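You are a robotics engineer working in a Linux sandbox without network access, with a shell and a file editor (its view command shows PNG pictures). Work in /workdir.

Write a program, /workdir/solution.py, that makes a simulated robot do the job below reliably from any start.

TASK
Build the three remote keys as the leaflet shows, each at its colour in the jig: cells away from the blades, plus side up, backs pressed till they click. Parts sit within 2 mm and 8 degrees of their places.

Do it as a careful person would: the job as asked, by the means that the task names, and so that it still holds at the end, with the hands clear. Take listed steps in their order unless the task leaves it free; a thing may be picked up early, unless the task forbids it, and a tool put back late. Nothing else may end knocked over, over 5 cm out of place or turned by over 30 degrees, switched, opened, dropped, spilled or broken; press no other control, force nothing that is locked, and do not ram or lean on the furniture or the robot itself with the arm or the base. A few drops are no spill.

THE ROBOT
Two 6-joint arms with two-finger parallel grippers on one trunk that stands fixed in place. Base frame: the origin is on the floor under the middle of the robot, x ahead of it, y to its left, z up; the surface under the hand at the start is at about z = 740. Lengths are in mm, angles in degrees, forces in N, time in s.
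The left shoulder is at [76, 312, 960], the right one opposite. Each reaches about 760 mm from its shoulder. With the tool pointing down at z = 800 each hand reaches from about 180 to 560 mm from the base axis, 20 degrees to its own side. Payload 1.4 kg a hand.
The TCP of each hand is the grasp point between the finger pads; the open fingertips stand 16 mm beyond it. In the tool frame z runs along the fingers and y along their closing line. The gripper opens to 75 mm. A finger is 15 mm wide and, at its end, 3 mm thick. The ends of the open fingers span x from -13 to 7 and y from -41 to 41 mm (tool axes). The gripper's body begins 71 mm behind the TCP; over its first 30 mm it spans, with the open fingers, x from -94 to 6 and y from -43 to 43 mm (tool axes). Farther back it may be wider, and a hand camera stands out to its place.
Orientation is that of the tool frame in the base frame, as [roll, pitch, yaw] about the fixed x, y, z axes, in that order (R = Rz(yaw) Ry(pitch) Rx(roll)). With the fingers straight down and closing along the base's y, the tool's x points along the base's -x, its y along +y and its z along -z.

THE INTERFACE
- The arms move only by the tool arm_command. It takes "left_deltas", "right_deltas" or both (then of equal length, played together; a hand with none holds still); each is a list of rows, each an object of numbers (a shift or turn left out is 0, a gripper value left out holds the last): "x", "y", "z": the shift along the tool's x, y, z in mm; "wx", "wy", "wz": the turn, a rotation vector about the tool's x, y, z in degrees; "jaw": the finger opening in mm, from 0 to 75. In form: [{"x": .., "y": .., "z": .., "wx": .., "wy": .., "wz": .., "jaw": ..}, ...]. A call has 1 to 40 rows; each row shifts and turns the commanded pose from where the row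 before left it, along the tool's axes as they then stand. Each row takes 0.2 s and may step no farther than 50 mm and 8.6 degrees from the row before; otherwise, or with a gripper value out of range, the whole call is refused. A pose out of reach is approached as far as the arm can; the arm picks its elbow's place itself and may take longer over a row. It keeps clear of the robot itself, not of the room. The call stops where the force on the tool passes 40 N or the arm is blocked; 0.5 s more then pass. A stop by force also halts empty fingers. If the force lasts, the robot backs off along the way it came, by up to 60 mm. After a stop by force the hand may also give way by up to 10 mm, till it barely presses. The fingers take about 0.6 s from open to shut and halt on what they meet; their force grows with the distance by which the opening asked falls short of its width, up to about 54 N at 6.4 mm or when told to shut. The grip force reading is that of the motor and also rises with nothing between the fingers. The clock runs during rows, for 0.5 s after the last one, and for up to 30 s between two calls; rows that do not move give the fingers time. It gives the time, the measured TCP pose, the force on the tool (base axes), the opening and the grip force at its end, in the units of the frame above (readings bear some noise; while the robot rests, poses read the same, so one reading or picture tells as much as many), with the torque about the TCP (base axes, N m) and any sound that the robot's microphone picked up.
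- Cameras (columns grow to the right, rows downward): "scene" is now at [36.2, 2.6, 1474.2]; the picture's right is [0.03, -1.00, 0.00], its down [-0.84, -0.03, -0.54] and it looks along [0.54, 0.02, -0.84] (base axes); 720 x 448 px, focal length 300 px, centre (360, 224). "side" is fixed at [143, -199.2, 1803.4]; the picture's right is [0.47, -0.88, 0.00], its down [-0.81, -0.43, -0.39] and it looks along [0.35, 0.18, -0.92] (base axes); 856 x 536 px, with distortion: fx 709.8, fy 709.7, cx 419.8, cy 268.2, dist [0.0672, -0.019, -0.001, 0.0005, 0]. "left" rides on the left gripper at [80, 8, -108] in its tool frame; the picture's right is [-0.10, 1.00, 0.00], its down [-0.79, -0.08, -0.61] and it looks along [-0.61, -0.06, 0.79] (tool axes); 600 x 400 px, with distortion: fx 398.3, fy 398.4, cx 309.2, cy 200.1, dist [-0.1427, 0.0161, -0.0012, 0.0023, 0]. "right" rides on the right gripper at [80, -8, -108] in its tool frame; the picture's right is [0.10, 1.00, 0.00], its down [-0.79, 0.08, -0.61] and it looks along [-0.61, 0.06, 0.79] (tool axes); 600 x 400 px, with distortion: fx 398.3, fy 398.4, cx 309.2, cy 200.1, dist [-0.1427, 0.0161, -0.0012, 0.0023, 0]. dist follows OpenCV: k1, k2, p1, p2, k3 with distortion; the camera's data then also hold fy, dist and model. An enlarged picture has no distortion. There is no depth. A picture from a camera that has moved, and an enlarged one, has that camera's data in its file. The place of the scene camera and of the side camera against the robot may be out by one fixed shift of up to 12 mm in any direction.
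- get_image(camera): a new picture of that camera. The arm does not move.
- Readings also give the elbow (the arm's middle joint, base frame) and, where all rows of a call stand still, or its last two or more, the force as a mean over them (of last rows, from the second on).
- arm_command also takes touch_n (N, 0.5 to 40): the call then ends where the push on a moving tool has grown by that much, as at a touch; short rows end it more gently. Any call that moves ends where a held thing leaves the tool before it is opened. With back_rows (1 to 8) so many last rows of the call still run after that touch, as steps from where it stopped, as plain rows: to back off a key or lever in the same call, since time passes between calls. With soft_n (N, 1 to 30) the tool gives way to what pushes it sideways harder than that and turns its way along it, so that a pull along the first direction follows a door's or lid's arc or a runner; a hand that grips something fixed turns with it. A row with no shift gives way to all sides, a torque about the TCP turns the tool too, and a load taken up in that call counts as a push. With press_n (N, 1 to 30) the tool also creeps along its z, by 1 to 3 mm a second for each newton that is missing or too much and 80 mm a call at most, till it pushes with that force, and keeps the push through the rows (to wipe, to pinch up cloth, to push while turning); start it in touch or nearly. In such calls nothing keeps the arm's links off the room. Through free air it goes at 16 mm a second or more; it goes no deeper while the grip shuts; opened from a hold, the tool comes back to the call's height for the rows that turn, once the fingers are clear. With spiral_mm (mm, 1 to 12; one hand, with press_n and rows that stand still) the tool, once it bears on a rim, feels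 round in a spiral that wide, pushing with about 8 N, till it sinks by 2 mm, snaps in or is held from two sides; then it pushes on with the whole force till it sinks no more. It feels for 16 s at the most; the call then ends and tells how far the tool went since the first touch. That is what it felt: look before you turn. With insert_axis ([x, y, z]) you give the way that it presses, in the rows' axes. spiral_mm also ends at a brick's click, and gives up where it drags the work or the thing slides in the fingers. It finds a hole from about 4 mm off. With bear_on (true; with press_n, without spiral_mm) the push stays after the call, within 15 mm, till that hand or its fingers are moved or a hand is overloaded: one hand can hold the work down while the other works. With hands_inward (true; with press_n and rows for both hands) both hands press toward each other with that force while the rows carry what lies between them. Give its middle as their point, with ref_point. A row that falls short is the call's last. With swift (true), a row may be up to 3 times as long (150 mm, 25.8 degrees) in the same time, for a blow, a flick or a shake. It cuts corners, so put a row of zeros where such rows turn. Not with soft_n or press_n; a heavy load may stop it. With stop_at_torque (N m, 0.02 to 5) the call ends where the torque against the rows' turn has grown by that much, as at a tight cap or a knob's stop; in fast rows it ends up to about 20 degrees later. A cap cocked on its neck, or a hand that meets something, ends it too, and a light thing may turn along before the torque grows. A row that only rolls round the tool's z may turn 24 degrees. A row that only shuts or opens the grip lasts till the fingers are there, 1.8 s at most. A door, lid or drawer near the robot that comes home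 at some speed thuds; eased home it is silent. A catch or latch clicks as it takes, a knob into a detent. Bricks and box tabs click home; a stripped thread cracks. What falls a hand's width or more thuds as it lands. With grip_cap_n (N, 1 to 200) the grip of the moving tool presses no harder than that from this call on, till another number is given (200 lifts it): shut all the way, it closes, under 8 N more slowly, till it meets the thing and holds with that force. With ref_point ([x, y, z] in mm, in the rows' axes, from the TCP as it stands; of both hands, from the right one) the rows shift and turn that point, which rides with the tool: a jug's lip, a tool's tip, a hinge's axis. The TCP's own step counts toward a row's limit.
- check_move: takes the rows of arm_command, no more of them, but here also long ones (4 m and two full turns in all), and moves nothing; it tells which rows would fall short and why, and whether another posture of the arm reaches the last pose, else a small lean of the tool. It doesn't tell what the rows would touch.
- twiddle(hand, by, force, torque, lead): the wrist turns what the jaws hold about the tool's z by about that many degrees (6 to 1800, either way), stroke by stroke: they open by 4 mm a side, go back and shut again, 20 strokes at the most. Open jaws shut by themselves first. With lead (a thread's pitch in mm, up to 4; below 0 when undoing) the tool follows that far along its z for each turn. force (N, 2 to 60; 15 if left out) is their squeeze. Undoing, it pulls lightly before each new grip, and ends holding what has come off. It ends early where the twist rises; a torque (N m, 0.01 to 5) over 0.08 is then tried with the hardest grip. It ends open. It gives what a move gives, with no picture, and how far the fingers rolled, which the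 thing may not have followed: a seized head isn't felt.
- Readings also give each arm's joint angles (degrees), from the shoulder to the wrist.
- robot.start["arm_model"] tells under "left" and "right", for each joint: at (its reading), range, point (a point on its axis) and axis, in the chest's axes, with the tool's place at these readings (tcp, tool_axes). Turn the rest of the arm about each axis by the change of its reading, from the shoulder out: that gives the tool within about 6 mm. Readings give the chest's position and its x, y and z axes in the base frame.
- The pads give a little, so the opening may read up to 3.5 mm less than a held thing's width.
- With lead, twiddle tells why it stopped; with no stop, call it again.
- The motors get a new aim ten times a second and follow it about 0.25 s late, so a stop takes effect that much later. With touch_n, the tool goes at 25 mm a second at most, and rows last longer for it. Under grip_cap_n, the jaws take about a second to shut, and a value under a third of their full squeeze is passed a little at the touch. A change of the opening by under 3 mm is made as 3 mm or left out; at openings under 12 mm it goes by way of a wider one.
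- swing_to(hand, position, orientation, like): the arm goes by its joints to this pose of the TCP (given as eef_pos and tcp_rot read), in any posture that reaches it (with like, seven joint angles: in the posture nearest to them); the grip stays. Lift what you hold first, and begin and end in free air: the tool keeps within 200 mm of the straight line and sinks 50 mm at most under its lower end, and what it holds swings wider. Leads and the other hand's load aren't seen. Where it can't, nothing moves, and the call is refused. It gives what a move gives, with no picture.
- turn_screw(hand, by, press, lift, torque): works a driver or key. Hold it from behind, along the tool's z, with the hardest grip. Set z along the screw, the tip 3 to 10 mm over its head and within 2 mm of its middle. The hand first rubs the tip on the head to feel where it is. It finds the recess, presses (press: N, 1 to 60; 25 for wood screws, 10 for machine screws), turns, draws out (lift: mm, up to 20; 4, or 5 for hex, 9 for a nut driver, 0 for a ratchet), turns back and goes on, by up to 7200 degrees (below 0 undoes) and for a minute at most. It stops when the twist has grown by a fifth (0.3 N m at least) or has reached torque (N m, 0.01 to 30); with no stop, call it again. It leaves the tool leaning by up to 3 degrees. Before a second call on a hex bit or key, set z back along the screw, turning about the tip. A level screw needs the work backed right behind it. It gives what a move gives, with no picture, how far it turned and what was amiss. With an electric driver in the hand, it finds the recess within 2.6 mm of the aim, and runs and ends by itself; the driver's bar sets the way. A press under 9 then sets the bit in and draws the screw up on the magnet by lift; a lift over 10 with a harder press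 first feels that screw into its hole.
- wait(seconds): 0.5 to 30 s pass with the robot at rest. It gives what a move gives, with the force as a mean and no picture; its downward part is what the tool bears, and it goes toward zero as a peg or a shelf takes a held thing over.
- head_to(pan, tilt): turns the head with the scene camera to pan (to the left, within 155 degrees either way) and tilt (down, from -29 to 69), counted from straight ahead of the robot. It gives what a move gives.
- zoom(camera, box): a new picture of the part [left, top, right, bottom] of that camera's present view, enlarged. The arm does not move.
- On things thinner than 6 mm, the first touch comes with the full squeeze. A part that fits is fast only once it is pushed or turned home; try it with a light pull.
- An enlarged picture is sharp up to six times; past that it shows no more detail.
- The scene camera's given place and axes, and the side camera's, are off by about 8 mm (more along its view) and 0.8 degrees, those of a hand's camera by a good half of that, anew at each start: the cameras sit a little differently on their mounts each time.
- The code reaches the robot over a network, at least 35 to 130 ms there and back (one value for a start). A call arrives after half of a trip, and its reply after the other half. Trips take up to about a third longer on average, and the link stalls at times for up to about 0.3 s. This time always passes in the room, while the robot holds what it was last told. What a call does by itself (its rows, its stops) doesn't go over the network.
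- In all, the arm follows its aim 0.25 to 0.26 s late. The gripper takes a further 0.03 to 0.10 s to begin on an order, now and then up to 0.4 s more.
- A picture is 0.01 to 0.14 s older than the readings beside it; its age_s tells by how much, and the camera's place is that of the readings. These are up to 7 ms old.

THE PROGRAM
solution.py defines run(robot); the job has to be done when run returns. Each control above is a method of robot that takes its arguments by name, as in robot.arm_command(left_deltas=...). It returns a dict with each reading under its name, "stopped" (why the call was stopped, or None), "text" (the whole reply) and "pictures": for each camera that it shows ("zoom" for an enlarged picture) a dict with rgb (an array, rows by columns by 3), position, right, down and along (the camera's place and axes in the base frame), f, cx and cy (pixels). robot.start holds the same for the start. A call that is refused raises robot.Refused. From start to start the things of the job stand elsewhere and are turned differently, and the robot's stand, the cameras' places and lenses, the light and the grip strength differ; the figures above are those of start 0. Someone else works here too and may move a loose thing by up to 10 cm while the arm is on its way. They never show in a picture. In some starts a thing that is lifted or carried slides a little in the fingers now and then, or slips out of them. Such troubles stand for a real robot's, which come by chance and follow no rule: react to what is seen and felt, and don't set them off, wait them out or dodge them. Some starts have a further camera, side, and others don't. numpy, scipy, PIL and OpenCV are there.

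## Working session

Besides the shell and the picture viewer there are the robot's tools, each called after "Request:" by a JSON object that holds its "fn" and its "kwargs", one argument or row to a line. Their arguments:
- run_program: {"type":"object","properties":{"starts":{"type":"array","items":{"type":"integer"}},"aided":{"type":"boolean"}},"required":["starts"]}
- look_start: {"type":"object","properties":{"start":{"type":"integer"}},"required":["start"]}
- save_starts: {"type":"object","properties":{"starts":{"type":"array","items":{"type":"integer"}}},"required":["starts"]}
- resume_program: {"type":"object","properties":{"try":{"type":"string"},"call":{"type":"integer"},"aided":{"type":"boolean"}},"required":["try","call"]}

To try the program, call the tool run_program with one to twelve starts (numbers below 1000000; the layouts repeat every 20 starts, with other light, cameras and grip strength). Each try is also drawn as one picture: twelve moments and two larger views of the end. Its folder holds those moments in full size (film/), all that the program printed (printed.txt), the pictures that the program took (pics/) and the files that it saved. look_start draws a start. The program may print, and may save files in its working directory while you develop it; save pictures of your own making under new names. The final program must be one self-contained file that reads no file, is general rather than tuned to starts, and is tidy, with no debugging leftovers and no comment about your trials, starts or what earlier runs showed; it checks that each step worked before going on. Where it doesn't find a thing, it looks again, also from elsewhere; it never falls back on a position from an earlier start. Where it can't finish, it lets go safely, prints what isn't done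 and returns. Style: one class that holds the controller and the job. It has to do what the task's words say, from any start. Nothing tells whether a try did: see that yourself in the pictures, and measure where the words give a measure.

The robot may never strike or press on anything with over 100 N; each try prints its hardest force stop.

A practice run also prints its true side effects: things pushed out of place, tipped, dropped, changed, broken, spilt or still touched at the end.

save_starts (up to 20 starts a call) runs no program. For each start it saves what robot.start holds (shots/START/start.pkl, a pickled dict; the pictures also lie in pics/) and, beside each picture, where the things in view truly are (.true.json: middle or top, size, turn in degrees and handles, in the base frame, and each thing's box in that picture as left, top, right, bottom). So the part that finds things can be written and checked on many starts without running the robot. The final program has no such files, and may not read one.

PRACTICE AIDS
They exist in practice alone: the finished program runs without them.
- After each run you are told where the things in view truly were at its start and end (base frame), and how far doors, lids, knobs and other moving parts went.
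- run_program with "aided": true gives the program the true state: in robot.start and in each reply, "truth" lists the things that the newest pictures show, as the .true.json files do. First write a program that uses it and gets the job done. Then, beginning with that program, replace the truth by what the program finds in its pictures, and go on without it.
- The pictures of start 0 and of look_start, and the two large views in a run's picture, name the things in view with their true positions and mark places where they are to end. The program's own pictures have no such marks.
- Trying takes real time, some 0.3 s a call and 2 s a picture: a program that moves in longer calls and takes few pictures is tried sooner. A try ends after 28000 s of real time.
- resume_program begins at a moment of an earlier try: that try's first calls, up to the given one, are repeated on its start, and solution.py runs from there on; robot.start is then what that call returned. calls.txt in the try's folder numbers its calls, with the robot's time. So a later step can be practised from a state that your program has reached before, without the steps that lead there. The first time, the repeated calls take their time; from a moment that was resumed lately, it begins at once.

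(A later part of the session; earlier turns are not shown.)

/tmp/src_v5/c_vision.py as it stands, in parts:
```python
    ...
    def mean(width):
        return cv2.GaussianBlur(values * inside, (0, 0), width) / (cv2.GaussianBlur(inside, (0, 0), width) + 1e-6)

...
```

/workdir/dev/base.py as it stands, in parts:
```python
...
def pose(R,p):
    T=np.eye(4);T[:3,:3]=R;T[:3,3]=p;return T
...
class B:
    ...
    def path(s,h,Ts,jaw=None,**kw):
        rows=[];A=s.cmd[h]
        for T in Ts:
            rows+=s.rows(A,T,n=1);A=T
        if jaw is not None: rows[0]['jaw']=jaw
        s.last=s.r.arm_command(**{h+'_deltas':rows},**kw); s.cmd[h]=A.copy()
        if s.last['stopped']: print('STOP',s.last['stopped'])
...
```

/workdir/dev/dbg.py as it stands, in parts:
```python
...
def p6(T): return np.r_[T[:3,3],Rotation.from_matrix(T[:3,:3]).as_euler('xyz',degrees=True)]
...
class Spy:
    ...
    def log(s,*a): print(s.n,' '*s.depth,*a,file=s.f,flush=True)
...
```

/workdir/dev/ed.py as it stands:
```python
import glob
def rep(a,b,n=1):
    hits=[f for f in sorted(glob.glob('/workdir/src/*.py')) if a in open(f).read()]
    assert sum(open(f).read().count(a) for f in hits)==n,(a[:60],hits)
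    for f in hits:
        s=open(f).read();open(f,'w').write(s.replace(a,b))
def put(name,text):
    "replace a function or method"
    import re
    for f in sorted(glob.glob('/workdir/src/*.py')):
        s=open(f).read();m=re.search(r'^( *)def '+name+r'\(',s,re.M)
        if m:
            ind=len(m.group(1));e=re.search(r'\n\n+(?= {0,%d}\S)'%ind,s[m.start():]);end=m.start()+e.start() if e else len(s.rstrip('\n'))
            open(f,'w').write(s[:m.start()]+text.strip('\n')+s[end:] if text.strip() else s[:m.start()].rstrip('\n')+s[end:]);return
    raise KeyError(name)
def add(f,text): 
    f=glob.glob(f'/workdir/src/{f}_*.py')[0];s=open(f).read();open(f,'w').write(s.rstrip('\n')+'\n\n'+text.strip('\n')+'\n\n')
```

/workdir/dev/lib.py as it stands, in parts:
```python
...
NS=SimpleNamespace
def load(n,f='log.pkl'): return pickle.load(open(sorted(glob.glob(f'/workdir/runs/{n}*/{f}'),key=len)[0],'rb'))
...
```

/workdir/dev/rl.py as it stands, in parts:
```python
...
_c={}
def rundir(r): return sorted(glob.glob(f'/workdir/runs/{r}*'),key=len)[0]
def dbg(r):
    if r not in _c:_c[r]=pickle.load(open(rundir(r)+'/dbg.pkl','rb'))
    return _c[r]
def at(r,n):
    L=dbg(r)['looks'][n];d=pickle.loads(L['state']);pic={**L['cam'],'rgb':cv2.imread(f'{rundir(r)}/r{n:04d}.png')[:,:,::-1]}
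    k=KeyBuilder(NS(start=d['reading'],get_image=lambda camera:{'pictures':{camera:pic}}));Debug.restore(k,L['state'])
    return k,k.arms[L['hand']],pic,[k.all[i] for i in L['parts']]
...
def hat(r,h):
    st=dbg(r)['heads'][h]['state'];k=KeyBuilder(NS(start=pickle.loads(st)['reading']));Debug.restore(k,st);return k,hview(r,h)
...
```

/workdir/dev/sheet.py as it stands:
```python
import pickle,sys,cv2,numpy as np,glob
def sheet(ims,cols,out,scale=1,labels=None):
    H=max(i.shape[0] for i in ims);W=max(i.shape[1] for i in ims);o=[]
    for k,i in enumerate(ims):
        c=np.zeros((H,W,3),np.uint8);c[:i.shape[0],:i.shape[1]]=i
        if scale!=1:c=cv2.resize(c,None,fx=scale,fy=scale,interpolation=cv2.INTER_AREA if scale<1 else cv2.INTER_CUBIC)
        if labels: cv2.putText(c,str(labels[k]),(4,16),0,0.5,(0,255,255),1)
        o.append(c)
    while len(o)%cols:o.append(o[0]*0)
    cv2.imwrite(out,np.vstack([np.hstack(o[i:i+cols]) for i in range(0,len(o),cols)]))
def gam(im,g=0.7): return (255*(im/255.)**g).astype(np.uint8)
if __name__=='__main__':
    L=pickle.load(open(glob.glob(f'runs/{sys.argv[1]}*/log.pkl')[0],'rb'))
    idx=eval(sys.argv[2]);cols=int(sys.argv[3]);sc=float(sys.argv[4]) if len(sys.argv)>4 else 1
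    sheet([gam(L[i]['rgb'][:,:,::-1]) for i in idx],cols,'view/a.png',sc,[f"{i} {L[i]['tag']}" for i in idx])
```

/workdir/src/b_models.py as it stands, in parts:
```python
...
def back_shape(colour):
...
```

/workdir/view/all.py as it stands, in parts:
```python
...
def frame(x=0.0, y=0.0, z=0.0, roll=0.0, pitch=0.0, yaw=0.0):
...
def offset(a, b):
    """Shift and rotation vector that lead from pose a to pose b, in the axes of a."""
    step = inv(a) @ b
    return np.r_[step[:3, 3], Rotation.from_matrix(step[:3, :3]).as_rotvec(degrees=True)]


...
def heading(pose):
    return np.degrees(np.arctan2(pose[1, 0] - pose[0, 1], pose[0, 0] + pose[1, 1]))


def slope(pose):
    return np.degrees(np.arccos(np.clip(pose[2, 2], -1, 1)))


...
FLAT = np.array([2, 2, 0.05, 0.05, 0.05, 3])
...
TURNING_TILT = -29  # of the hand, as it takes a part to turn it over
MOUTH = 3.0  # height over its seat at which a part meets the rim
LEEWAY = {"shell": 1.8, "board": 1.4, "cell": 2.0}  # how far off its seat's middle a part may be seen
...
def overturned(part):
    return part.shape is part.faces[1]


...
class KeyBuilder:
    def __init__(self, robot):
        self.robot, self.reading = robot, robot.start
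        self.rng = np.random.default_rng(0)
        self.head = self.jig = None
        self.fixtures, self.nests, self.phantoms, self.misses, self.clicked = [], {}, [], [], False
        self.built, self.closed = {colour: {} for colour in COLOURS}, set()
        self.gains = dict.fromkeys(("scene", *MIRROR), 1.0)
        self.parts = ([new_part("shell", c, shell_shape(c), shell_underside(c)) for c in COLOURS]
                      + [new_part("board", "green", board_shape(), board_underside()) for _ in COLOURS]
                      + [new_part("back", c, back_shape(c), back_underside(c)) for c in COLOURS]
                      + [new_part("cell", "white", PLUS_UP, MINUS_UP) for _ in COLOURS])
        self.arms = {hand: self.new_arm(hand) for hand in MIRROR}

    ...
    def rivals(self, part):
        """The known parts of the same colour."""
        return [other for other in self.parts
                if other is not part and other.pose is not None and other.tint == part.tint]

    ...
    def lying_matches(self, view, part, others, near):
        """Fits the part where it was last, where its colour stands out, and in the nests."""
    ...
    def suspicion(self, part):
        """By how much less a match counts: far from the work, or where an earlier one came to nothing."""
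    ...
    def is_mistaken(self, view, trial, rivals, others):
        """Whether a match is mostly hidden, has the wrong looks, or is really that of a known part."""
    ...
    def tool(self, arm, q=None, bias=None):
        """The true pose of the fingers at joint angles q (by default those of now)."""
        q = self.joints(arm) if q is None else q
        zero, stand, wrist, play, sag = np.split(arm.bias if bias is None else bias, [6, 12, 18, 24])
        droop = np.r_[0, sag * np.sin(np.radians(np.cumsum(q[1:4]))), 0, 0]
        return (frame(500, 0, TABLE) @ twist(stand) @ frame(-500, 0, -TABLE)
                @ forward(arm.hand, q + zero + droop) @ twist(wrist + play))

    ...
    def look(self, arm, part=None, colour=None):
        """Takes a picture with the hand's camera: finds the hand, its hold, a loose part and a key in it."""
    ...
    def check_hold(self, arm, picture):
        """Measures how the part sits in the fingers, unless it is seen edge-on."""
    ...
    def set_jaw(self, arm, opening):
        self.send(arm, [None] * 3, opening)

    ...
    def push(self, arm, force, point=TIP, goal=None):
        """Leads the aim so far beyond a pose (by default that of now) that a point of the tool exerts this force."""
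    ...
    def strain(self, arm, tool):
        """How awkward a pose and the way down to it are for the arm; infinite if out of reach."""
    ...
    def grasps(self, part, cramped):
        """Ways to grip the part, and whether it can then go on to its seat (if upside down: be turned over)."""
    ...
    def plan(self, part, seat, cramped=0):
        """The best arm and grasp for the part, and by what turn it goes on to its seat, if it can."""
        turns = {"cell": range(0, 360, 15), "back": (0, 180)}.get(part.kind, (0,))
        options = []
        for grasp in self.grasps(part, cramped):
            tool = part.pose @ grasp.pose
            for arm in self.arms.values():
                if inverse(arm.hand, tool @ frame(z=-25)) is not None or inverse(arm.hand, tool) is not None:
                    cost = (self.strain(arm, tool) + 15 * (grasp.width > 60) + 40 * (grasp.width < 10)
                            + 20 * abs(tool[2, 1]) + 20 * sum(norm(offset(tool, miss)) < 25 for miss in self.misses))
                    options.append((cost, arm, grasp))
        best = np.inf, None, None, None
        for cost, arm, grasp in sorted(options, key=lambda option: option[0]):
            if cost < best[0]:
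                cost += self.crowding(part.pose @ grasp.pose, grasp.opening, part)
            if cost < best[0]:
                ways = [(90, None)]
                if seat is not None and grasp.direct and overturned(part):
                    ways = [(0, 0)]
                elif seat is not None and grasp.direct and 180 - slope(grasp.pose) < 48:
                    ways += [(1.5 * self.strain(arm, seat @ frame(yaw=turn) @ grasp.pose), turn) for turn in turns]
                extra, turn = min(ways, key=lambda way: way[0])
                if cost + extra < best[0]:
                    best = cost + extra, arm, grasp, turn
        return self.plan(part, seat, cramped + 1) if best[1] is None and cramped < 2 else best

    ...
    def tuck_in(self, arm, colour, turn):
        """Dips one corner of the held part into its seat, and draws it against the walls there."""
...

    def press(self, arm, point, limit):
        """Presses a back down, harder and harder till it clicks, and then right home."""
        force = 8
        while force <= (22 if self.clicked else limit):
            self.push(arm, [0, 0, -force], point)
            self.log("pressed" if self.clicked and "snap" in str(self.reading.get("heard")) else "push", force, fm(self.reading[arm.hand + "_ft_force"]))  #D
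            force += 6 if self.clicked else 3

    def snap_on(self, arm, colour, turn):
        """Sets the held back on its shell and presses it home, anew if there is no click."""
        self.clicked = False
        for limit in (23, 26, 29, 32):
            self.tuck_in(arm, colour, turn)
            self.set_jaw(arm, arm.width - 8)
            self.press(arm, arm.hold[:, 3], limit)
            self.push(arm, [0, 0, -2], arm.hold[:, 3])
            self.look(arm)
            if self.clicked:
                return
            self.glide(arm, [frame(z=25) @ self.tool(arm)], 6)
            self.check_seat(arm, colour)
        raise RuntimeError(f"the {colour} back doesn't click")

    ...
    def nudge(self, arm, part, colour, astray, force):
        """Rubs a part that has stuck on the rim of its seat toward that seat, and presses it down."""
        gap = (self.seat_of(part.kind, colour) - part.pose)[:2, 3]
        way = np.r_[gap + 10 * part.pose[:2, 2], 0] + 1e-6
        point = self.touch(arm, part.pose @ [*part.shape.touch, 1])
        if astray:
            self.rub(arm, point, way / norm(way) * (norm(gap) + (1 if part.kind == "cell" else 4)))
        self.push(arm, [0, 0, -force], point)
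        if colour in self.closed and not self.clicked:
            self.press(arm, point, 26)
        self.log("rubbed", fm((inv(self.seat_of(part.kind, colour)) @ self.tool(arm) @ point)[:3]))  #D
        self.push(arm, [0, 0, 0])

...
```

```bash
cd /workdir; export OMP_NUM_THREADS=1; python3 - <<'E'
import cv2,numpy as np,pickle
r='runs/064_start170/'
a=cv2.imread(r+'o0701.jpg');b=cv2.resize(cv2.imread(r+'r0701.png'),None,fx=1.5,fy=1.5,interpolation=cv2.INTER_CUBIC)
c=cv2.imread(r+'o0692.jpg');d=cv2.imread(r+'o0806.jpg')
cv2.imwrite('view/a.png',np.vstack([np.hstack([a,b]),np.hstack([c,d])]))
D=pickle.load(open(r+'dbg.pkl','rb'))
for n in(689,692,694,696,701,704,718,802,806):
    print(n,[(t['name'][4:],t['centre'],t['yaw'],t['tilt']) for t in D['looks'][n]['truth'] if t['name']=='key back' and t['centre'][0]>500][:2])
E
grep -n "def back_shape" -A22 src/b_models.py
```

```text
689 [('back', [673.0, -413.0, 744.0], 17.0, 0), ('back', [581.0, -402.0, 754.0], -94.0, 0)]
692 [('back', [653.0, -420.0, 791.0], 17.0, 0), ('back', [581.0, -402.0, 754.0], -94.0, 0)]
694 [('back', [532.0, -89.0, 797.0], 86.0, 1), ('back', [581.0, -402.0, 754.0], -94.0, 0)]
696 [('back', [530.0, -78.0, 773.0], 89.0, 2), ('back', [581.0, -402.0, 754.0], -94.0, 0)]
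701 [('back', [532.0, -76.0, 769.0], 88.0, 0), ('back', [581.0, -402.0, 754.0], -94.0, 0)]
704 [('back', [531.0, -77.0, 764.0], 88.0, 0), ('back', [581.0, -402.0, 754.0], -94.0, 0)]
718 [('back', [531.0, -79.0, 765.0], 88.0, 1), ('back', [581.0, -402.0, 754.0], -94.0, 0)]
802 [('back', [531.0, -79.0, 764.0], 89.0, 2), ('back', [581.0, -402.0, 754.0], -94.0, 0)]
806 [('back', [531.0, -79.0, 764.0], 89.0, 2), ('back', [581.0, -402.0, 754.0], -94.0, 0)]
130:def back_shape(colour):
131-    edges = (outline(68.2, 38.15, 7.4, BACK_TOP - 1, colour, rule=FAR_SIDE)
132-             + outline(68.2, 38.15, 7.4, BACK_LIP, colour, rule=NEAR_SIDE)
133-             + outline(68.2, 38.15, 7.4, BACK_TOP - 1, "white", rule=NEAR_SIDE, step=6)
134-             + outline(65.5, 35.45, 6.05, BACK_TOP, "white", rule=NEAR_SIDE, step=7))
135-    face = outline(50, 20, 0, BACK_TOP, colour)
136-    solids = [prism(68, 38, 7.4, BACK_LIP, BACK_TOP - 1)]
137-    return shape(edges, solids, (68, 38, 7.4, BACK_TOP), face, (0, 0, BACK_TOP))
138-
139-
140-def shell_underside(colour):
141-    edges = (outline(68.2, 38.2, 7.4, SHELL_RIM - 0.5, colour, rule=FAR_SIDE)
142-             + outline(68.2, 38.2, 7.4, 0, colour, rule=NEAR_SIDE)
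143-             + outline(38.3, 8.2, 0, 5.2, "white", (54.9, 0), either=True, step=5))
144-    for x in (-16, 0, 16):
145-        edges += outline(10.2, 18.2, 0, SHELL_RIM, colour, (x, 0), hole=True, step=2.5)
146-    solids = [prism(68, 38, 7.4, 0, SHELL_RIM - 0.9), prism(40, 8, 0, 3, 5.2, (54, 0))]
147-    return shape(edges, solids, (68, 38, 7.4, SHELL_RIM), outline(55, 28, 4, SHELL_RIM, colour), (8, 0, SHELL_RIM))
148-
149-
150-def board_underside():
151-    edges = (outline(60.6, 30.6, 4.4, HOLDER_RIM - 2.2, "green", rule=FAR_SIDE)
152-             + outline(60.6, 30.6, 4.4, HOLDER_RIM - BOARD_TOP, "green", rule=NEAR_SIDE))
```

View /workdir/view/a.png

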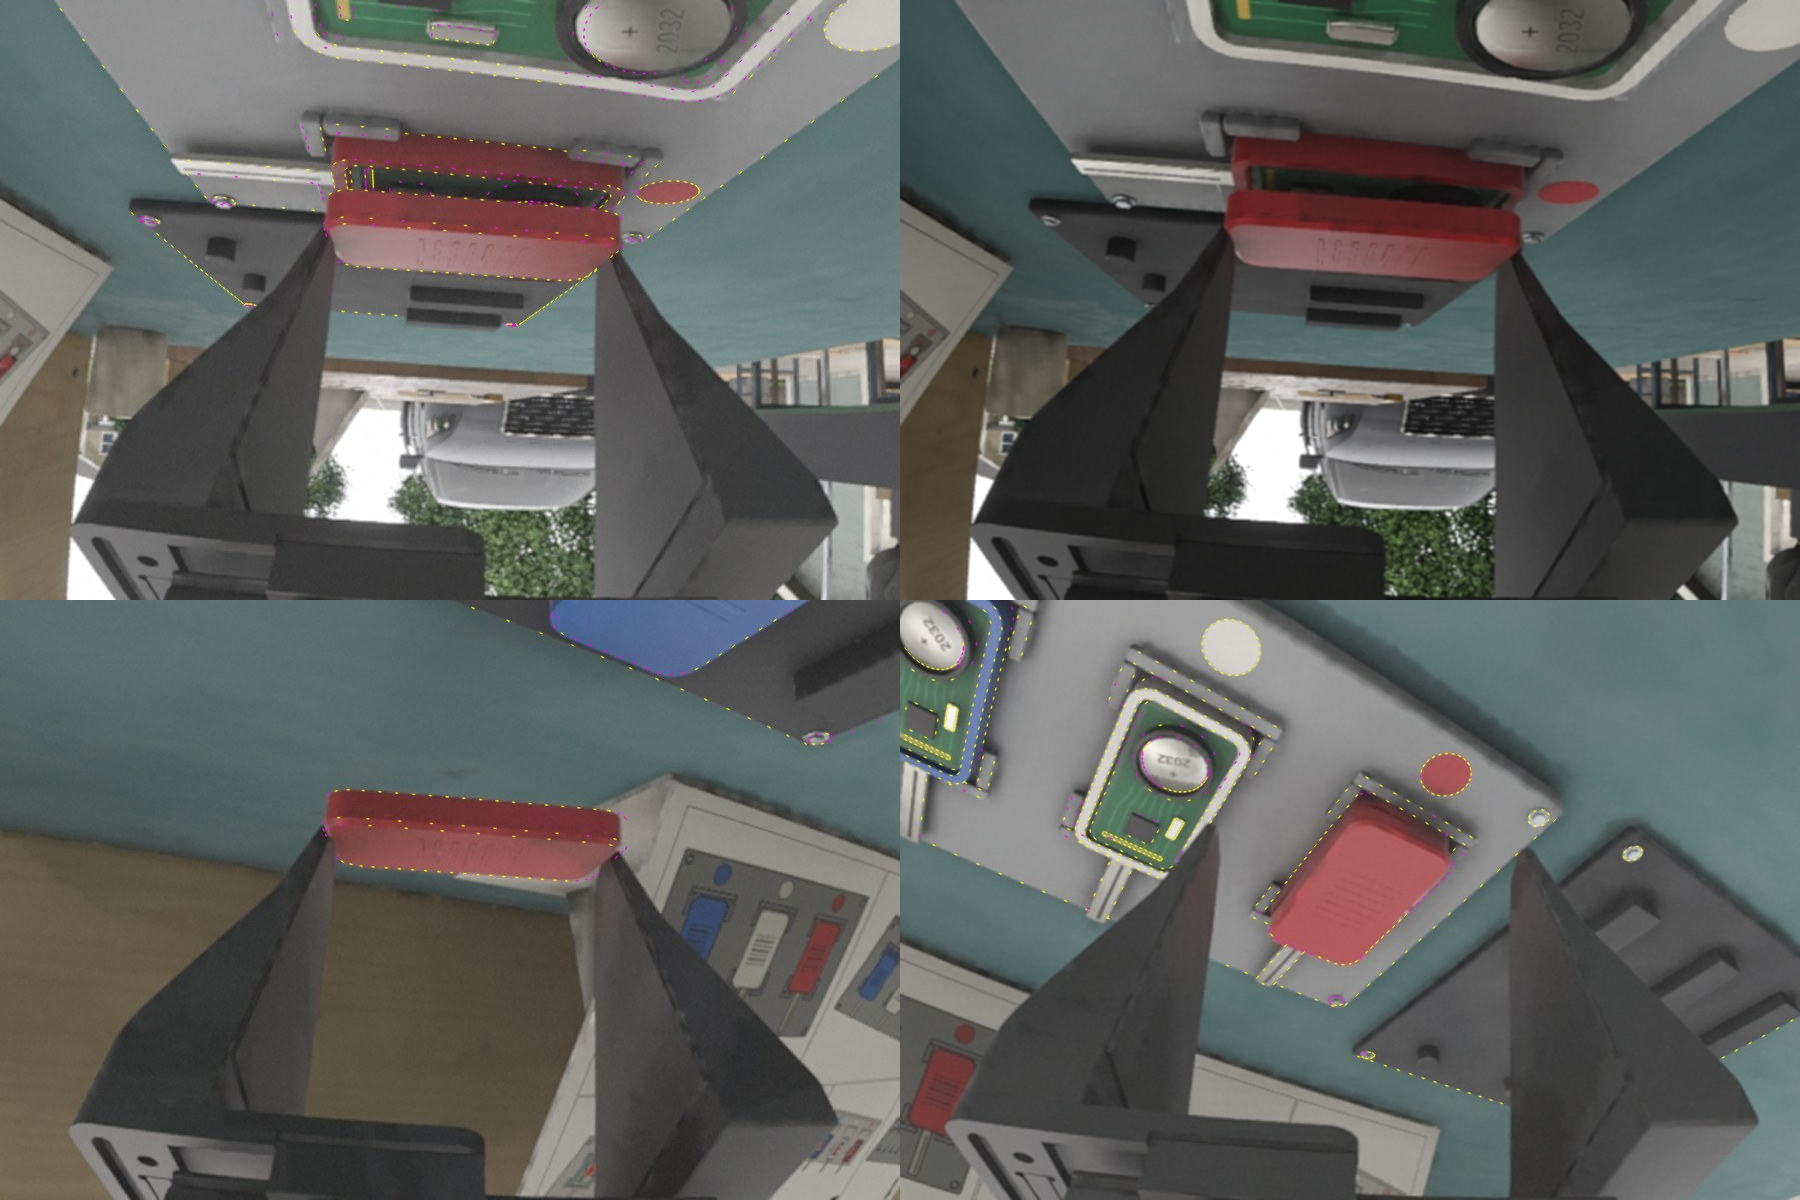

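```bash
cd /workdir/dev; export OMP_NUM_THREADS=1; cat > /tmp/t9.py <<'E'
import sys;sys.path[:0]=['/workdir/dev','/workdir']
from rl import *
rows=[]
for r in sorted(glob.glob('/workdir/runs/0[3-6]*')):
    try:L=open(r+'/log.txt').read().split('\n');D=pickle.load(open(r+'/dbg.pkl','rb'))
    except Exception:continue
    if r[14:17]<'036':continue
    looks=[];ins=None
    for l in L:
        w=l.split()
        if len(w)<2:continue
        if w[1]=='PICK':looks=[];ins=None;kind=w[2].rstrip('0123456789')
        if w[1]=='INSERT':ins=w[2:4]
        if w[1]=='look' and ' held ' in l:looks.append(int(w[0]))
        if w[1]=='tucked' and ins and len(looks)>3 and kind=='back':
            hand,col=ins;ins=None;n=looks[-2];T=D['looks'][n].get('truth')
            if not T:continue
            st=pickle.loads(D['looks'][looks[-1]]['state']);h1=st['arms'][hand]['hold'];h0=pickle.loads(D['looks'][looks[0]]['state'])['arms'][hand]['hold']
            S=st['parts'][st['built'][col]['shell']][0];tool=D['looks'][n]['tool'];P=tool@h1
            near=lambda nm:min([t for t in T if t['name']==nm],key=lambda t:np.linalg.norm(np.array(t['centre'])-P[:3,3]),default=None)
            b,s=near('key back'),near('key shell')
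            if not(b and s):continue
            tr=b['yaw']-s['yaw'];e=[(heading(tool@h)-heading(S)-tr+90)%180-90 for h in(h0,h1)]
            rows.append(dict(r=r[14:],looks=looks[:-1],tilt=180-slope(h0),w=st['arms'][hand]['width'],e=e,tool=tool,goal=heading(S)+tr,col=col,d=offset(h0,h1)))
pickle.dump(rows,open('/tmp/yaw.pkl','wb'))
for w in(38,68):
  for a,b in((0,17),(17,27),(27,37),(37,90)):
    E=np.array([r['e'] for r in rows if a<=r['tilt']<b and r['w']==w])
    if len(E):print(w,a,b,len(E),'mean',E.mean(0),'sd',E.std(0),'n>1.6',(abs(E)>1.6).sum(0))
for r in rows:
    if max(map(abs,r['e']))>1.8:print(r['r'],r['looks'][0],r['col'],r['w'],round(r['tilt']),np.round(r['e'],1),r['d'].round(1))
E
python3 /tmp/t9.py; grep -n "^def refine" -A48 ../src/c_vision.py; grep -n "^def match" -A16 ../src/c_vision.py
```

```text
38 0 17 113 mean [-0.03 -0.05] sd [0.37 0.35] n>1.6 [0 0]
38 17 27 42 mean [ 0.13 -0.01] sd [0.34 0.31] n>1.6 [0 0]
38 27 37 35 mean [-0.03 -0.21] sd [0.46 0.47] n>1.6 [0 0]
38 37 90 46 mean [-0.12 -0.38] sd [0.48 0.62] n>1.6 [0 1]
68 0 17 5 mean [-0.05 -0.02] sd [0.14 0.09] n>1.6 [0 0]
68 17 27 10 mean [0.41 0.4 ] sd [0.34 0.36] n>1.6 [0 0]
68 27 37 14 mean [0.53 0.07] sd [0.44 0.66] n>1.6 [0 0]
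68 37 90 42 mean [ 0.   -0.57] sd [0.81 0.81] n>1.6 [3 5]
037_start79 532 red 68 40 [-0.3 -2.2] [ 0.1  0.2  0.3  1.8 -0.5 -1.9]
037_start79 577 white 68 40 [-1.9 -2.5] [-0.2  1.2  0.8 -0.2  0.6 -0.6]
038_start42 699 red 38 55 [-0.1 -2.1] [-2.  -0.3  0.4  0.6  0.1 -2. ]
048_start139 597 white 68 40 [-0.2 -1.9] [ 0.  -1.1  1.1 -0.  -0.6 -1.7]
057_start154 868 red 68 40 [ 1.9 -0.7] [-0.1  1.4 -0.8 -1.4  0.3 -2.6]
063_start159 542 red 68 40 [-0.5 -2. ] [ 0.2  2.3  0.8  2.2  0.  -1.5]
064_start179 632 white 68 40 [-2.4 -1.2] [ 0.2 -1.6 -0.2  0.7 -0.7  1.2]
147:def refine(view, things, spreads, others, anchor=None, camera_spread=None, reaches=(6, 4, 3, 2, 2)):
148-    """Moves the things, and the camera about the anchor pose, onto the picture's edges.
149-
150-    A spread is a square root of the covariance that is allowed. Returns the information that the
151-    picture gave about the anchor.
152-    """
153-    anchor = view.camera if anchor is None else anchor
154-    mount = inv(anchor) @ view.camera
155-    roots = [np.zeros((6, 6)) if camera_spread is None else camera_spread] + [np.diag(s) for s in spreads]
156-    starts, state = [thing.pose for thing in things], np.zeros((len(roots), 6))
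157-
158-    def rates(slopes, points, pose):
159-        local = slopes @ pose[:3, :3]
160-        return np.c_[local, np.radians(np.cross(apply(inv(pose), points), local))]
161-
162-    for turn, reach in enumerate(reaches):
163-        if turn in (0, 2):
164-            seen = [seen_edges(view, thing, others) for thing in things]
165-        rows, gaps, trust = [np.zeros((0, state.size))], [[]], [[]]
166-        for i, (thing, edges) in enumerate(zip(things, seen), 1):
167-            if len(edges):
168-                pose = inv(view.camera) @ thing.pose
169-                points, (pixels, normals) = apply(pose, edges[:, :3]), project_edges(view, pose, edges)
170-                slopes = np.stack([((project(view, points + 0.1 * e) - pixels) * normals).sum(1) / 0.1
171-                                   for e in np.eye(3)], 1)
172-                block = np.zeros((len(edges), state.size))
173-                block[:, :6] = -rates(slopes, points, inv(mount)) @ roots[0]
174-                block[:, 6 * i:6 * i + 6] = rates(slopes, points, pose) @ roots[i]
175-                gap, step = edge_gaps(view, pixels, normals, edges, reach)
176-                rows.append(block)
177-                gaps.append(gap)
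178-                trust.append(np.minimum(step / 10, 1))
179-        rows, gaps, trust = np.concatenate(rows), np.concatenate(gaps), np.concatenate(trust)
180-        change = np.zeros(state.size)
181-        for scale in (0.6 * reach, 0.35 * reach, 0.2 * reach):
182-            weighted = rows.T * (trust / (1 + ((gaps - rows @ change) / scale) ** 2))
183-            normal = weighted @ rows + np.eye(state.size)
184-            change = np.linalg.solve(normal, weighted @ gaps - state.ravel())
185-        state += change.reshape(-1, 6)
186-        view.camera = anchor @ twist(roots[0] @ state[0]) @ mount
187-        for thing, start, root, value in zip(things, starts, roots[1:], state[1:]):
188-            thing.pose = start @ twist(root @ value)
189-    unit = np.linalg.pinv(roots[0])
190-    return unit.T @ (inv(inv(normal)[:6, :6]) - np.eye(6)) @ unit
191-
192-
193-def is_gone(view, part, things):
194-    """Whether the part's place is in sight, and the part is not there."""
195-    trial, others = SimpleNamespace(**vars(part)), [thing for thing in things if thing is not part]
248:def match(view, thing, others, poses, spread, level, count=5, merit=None):
249-    """Puts the thing at the best fit that begins at one of the poses, and returns its agreement."""
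250-    results = []
251-    for i in best_guesses(view, thing.shape.edges, inv(view.camera) @ poses, level, count):
252-        thing.pose = poses[i]
253-        refine(view, [thing], [spread], others, reaches=(3 * level, 2 * level, level + 2, 3, 2, 2))
254-        share = agreement(view, thing, others)[0]
255-        results.append((share + (merit(thing) if merit else 0), share, thing.pose))
256-    _, share, thing.pose = max(results, key=lambda result: result[0])
257-    return share
258-
259-
260-def blobs(view, tint, size, count, region, z):
261-    """Places in a region, at height z, where a patch of about that size stands out most by the tint."""
262-    x, y = np.meshgrid(np.arange(240, 840, 2.0), np.arange(-720, 620, 2.0))
263-    points = np.stack([x, y, 0 * x + z], -1)
264-    pixels = project(view, apply(inv(view.camera), points))
```

```bash
cd /workdir/dev; export OMP_NUM_THREADS=1; cat > /tmp/t10.py <<'E'
import sys;sys.path[:0]=['/workdir/dev','/workdir']
from rl import *
for r in sorted(glob.glob('/workdir/runs/06[34]*'))[:22]:
    r=r[14:];D=dbg(r);k,_=hat(r,sorted(D['heads'])[-2]);o=[]
    for c,N in k.nests.items():
        seat=N@frame(z=6.2);P=NS(kind='back',tint=c,faces=(back_shape(c),None),pose=seat,spread=FLAT);P.shape=P.faces[0]
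        b=min((1.5*k.strain(a,seat@g.pose)+180-slope(g.pose),round(180-slope(g.pose)),a.hand[0]) for g in k.grasps(P,0) if g.width==38 for a in k.arms.values())
        o.append('%.0f/%d%s'%b)
    print(r,k.jig.pose[:2,3].round(),o)
E
python3 /tmp/t10.py
```

```text
063_start158 [479.   8.] ['25/5l', '51/15l', '25/5r']
063_start159 [491.  27.] ['21/5l', '53/15l', '31/10r']
063_start160 [478. -65.] ['31/5l', '27/5r', '9/0r']
063_start161 [510. -15.] ['32/10l', '49/15r', '24/5r']
063_start162 [493.  -5.] ['31/10l', '38/10r', '14/0r']
063_start163 [478.  70.] ['5/0l', '31/10l', '43/15r']
063_start164 [489.  63.] ['10/0l', '36/10l', '51/15r']
063_start165 [485. -53.] ['35/10l', '32/10r', '7/0r']
063_start166 [477. -15.] ['9/0l', '34/10r', '9/0r']
063_start167 [ 460. -121.] ['25/5r', '4/0r', '2/0r']
063_start168 [512.  24.] ['17/5l', '42/15l', '40/10r']
063_start169 [ 479. -122.] ['33/10r', '6/0r', '2/0r']
064_start170 [ 535. -161.] ['47/15r', '28/5r', '15/5r']
064_start171 [464.  -9.] ['18/5l', '46/15l', '24/5r']
064_start172 [ 502. -127.] ['50/15r', '29/10r', '15/5r']
064_start173 [ 501. -106.] ['49/15r', '25/5r', '8/0r']
064_start174 [488. -20.] ['33/10l', '56/20r', '30/10r']
064_start175 [471.  14.] ['4/0l', '21/5l', '31/10r']
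064_start176 [462. -21.] ['31/10l', '42/10r', '17/5r']
064_start177 [520. -12.] ['37/10l', '60/20r', '41/15r']
064_start178 [477. -17.] ['24/5l', '50/15l', '27/5r']
064_start179 [503.  13.] ['21/5l', '53/15l', '32/10r']
```

```bash
cd /workdir/dev && export OMP_NUM_THREADS=1 && python3 - <<'E'
from ed import *
put('snap_on','''
    def snap_on(self, arm, colour, turn):
        """Sets the held back on its shell and presses it home. Without a click, the cell is to be checked anew."""
        self.clicked = False
        self.tuck_in(arm, colour, turn)
        self.set_jaw(arm, arm.width - 8)
        self.press(arm, arm.hold[:, 3])
        self.push(arm, [0, 0, -2], arm.hold[:, 3])
        self.look(arm)
        if not self.clicked:
            self.hardest_push = min(self.hardest_push + 3, 32)
            del self.built[colour]["cell"]
            raise RuntimeError(f"the {colour} back doesn't click")
''')
rep('def press(self, arm, point, limit):','def press(self, arm, point):')
rep('(22 if self.clicked else limit)','(22 if self.clicked else self.hardest_push)')
rep('self.press(arm, point, 26)','self.press(arm, point)')
rep('''        self.fixtures, self.nests, self.phantoms, self.misses, self.clicked = [], {}, [], [], False
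''','''        self.fixtures, self.nests, self.phantoms, self.misses = [], {}, [], []
        self.clicked, self.hardest_push = False, 23
''')
rep('180 - slope(grasp.pose) < 48:','180 - slope(grasp.pose) < FITTING_TILTS[part.kind]:')
rep('''MOUTH = 3.0 ''','''FITTING_TILTS = {"shell": 48, "board": 48, "cell": 48, "back": 33}  # the most, as it puts a part into its seat
MOUTH = 3.0 ''')
E
cat > /tmp/t11.py <<'E'
import sys;sys.path[:0]=['/workdir/dev','/workdir']
from rl import *
import lib
rows=[r for r in pickle.load(open('/tmp/yaw.pkl','rb')) if 22<r['tilt']<37]
G=KeyBuilder.check_hold.__globals__
for z in (3,1):
    G['HELD']=np.array([1,1,1,3,3,z]);E=[]
    for r in rows:
        h=None
        for n in r['looks']:
            k,arm,pic,_=at(r['r'],n)
            if h is not None:arm.hold=h
            k.check_hold(arm,pic);h=arm.hold
        E.append((heading(r['tool']@h)-r['goal']+90)%180-90);_c=None
        import rl;rl._c.clear()
    E=np.array(E);print(z,len(E),E.mean(),E.std(),np.sort(abs(E))[-5:])
E
time python3 /tmp/t11.py; cd ..; dev/lg 064_start186 495 512 | cut -c1-160;  dev/lg 064_start176 489 535 | grep -v servo| cut -c1-160
```

```text
3 69 0.000845340920264448 0.5334904012119297 [1.   1.01 1.04 1.42 1.7 ]
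1 69 0.05030232472845587 0.5775967177795651 [1.07 1.44 1.73 1.75 1.76]
495 FIT_PART back red
495 plan 124 right turn 180 tool [695.1 -278.3 759.6 0 -35.0 -25.4] w 38 0.0s
495 PICK back6 
495 plan 124 right turn 180 tool [695.1 -278.3 759.6 0 -35.0 -25.4] w 38 0.0s
497 look r cam 0.87/61/2 jump 5.1 0.9 back 0.86 [699.6 -280.4 740.0 0 0.0 154.7]F
497 TROUBLE pick a pose is out of reach
497 TROUBLE fit_part a pose is out of reach
497 RECOVER
497 SURVEY
507 FIT_PART back red
507 plan 110 right turn 0 tool [683.6 -358.1 759.6 0 -35.0 -32.6] w 38 0.0s
507 PICK back6 
507 plan 110 right turn 0 tool [683.6 -358.1 759.6 0 -35.0 -32.6] w 38 0.0s
509 look r cam 0.96/50/1 jump 2.1 0.4 back 0.98 [687.4 -360.9 740.0 0 0 -32.6]F
511 look r cam 0.87/71/2 jump 5.3 0.6 back 0.87 [687.6 -360.8 740.0 0 0 -32.4]F
489 look r cam 0.88/640/1 jump 1.4 0.2
489 SEATED? shell [0.3 -0.3 -0.1 0.5 0.8] flat [-0.1 -0.3 -0.1] 0.95 0.94
489 FIT_PART back white
489 PICK back7 
491 look r cam 0.87/307/1 jump 0.9 0.2 back 0.88 [609.0 -30.0 740.0 0 0.0 -106.0]F
491 DRAG back7
491 plan 175 left turn None tool [604.1 21.3 759.6 0 -35.0 -16.0] w 68 0.0s
491 plan 178 left turn None tool [586.5 -11.0 759.6 0 -35.0 -16.0] w 68 0.0s
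491 plan 155 left turn None tool [577.3 -1.8 759.6 0 -35.0 -16.0] w 68 0.0s
491 plan 146 left turn None tool [568.8 6.7 759.6 0 -35.0 -16.0] w 68 0.0s
491 plan 152 right turn None tool [582.3 -35.9 759.1 0 -40.0 74.0] w 38 0.0s
491 plan 142 right turn None tool [569.3 -35.9 759.1 0 -40.0 74.0] w 38 0.0s
491 plan 157 right turn None tool [589.7 -53.5 759.1 0 -40.0 74.0] w 38 0.0s
491 plan 144 right turn None tool [580.5 -62.7 759.1 0 -40.0 74.0] w 38 0.0s
491 plan 139 right turn None tool [572.0 -71.2 759.1 0 -40.0 74.0] w 38 0.0s
491 plan 180 right turn None tool [604.1 -66.7 759.6 0 -35.0 -16.0] w 68 0.0s
491 plan 167 right turn None tool [604.1 -78.7 759.6 0 -35.0 -16.0] w 68 0.0s
494 look r cam 0.86/113/1 jump 0.8 0.3
516 SEARCH back7 False
519 look r cam 0.87/386/1 jump 1.1 0.5
521 look r cam 0.89/525/1 jump 0.9 0.2 back 0.65 [459.3 -26.5 757.7 -4.1 -3.2 -177.9]-
521 plan 107 right turn None tool [458.8 -28.0 778.0 4.2 -11.8 1.1] w 38 0.1s
523 look r cam 0.76/769/1 jump 0.7 0.2 back LOST
523 TROUBLE pick a back is not where it was
523 TROUBLE fit_part a back is not where it was
523 RECOVER
523 SURVEY
533 FIT_PART back white
533 plan 117 right turn 180 tool [569.2 -35.9 759.1 0 -40.0 74.4] w 38 0.0s
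533 PICK back7 
533 plan 117 right turn 180 tool [569.2 -35.9 759.1 0 -40.0 74.4] w 38 0.0s
535 look r cam 0.74/545/1 jump 2.1 0.2 back 0.80 [570.6 -30.5 740.0 0 0.0 -105.6]F
real	1m53.468s
user	1m51.817s
sys	0m0.805s
```

```bash
cd /workdir/dev && export OMP_NUM_THREADS=1 && grep -n "^def hides" -A12 ../src/*.py | cut -d- -f3-; cat > /tmp/t12.py <<'E'
import sys;sys.path[:0]=['/workdir/dev','/workdir']
from rl import *
r='064_start176'
for seed in range(3):
    k,arm,pic,_=at(r,519);k.rng=np.random.default_rng(seed);v=k.look(arm);p=k.all[7];print(p.last)
    for s,t in k.lying_matches(v,p,v.others,lambda s:True):
        print('%.2f'%s,k.suspicion(t),p6(t.pose),overturned(t),k.is_mistaken(v,t,k.rivals(p),v.others))
cv2.imwrite('/workdir/view/a.png',cv2.imread(rundir(r)+'/o0519.jpg'))
E
python3 /tmp/t12.py
```

```text
../src/c_vision.py:57:def hides(thing, eye, points, margin):
    """Which points the thing, grown by the margin, hides from the eye."""
    back = inv(thing.pose)
    a = (thing.shape.solids @ (back @ np.r_[eye, 1]) - margin)[..., None].astype(np.float32)
    b = (thing.shape.solids @ np.c_[apply(back, points), np.ones(len(points))].T - margin).astype(np.float32)
    t = a / np.where(a == b, np.float32(1e-6), a - b)
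    enter, leave = np.where(a >= b, t, 0).max(1), np.where(a < b, t, 1).min(1)
    return (np.maximum(enter, 0) < np.minimum(leave, 1)).any(0)


def overlaps(view, point, things):
    """Whether a point falls on one of the things in the picture."""
    eye = view.camera[:3, 3]
[571.01 -30.05 749.  ]
0.61 0.1 [458.35  61.29 758.03 -19.14  15.08 152.73] False True
0.76 0.0 [461.55 -21.85 753.4    0.37   0.05 179.43] True True
[571.01 -30.05 749.  ]
0.74 0.1 [460.56  65.5  756.15 -12.05   3.71 173.67] False True
0.64 0.0 [ 460.67  -24.56  756.31   -5.27   -4.92 -177.17] True False
[571.01 -30.05 749.  ]
0.65 0.0 [ 578.97  -28.61  736.04   -6.05    3.17 -102.19] False False
0.51 0.0 [494.18  60.91 755.13   2.33   0.7  177.66] True False
0.64 0.0 [459.88 -25.2  757.     4.43   4.13   2.33] True False
```

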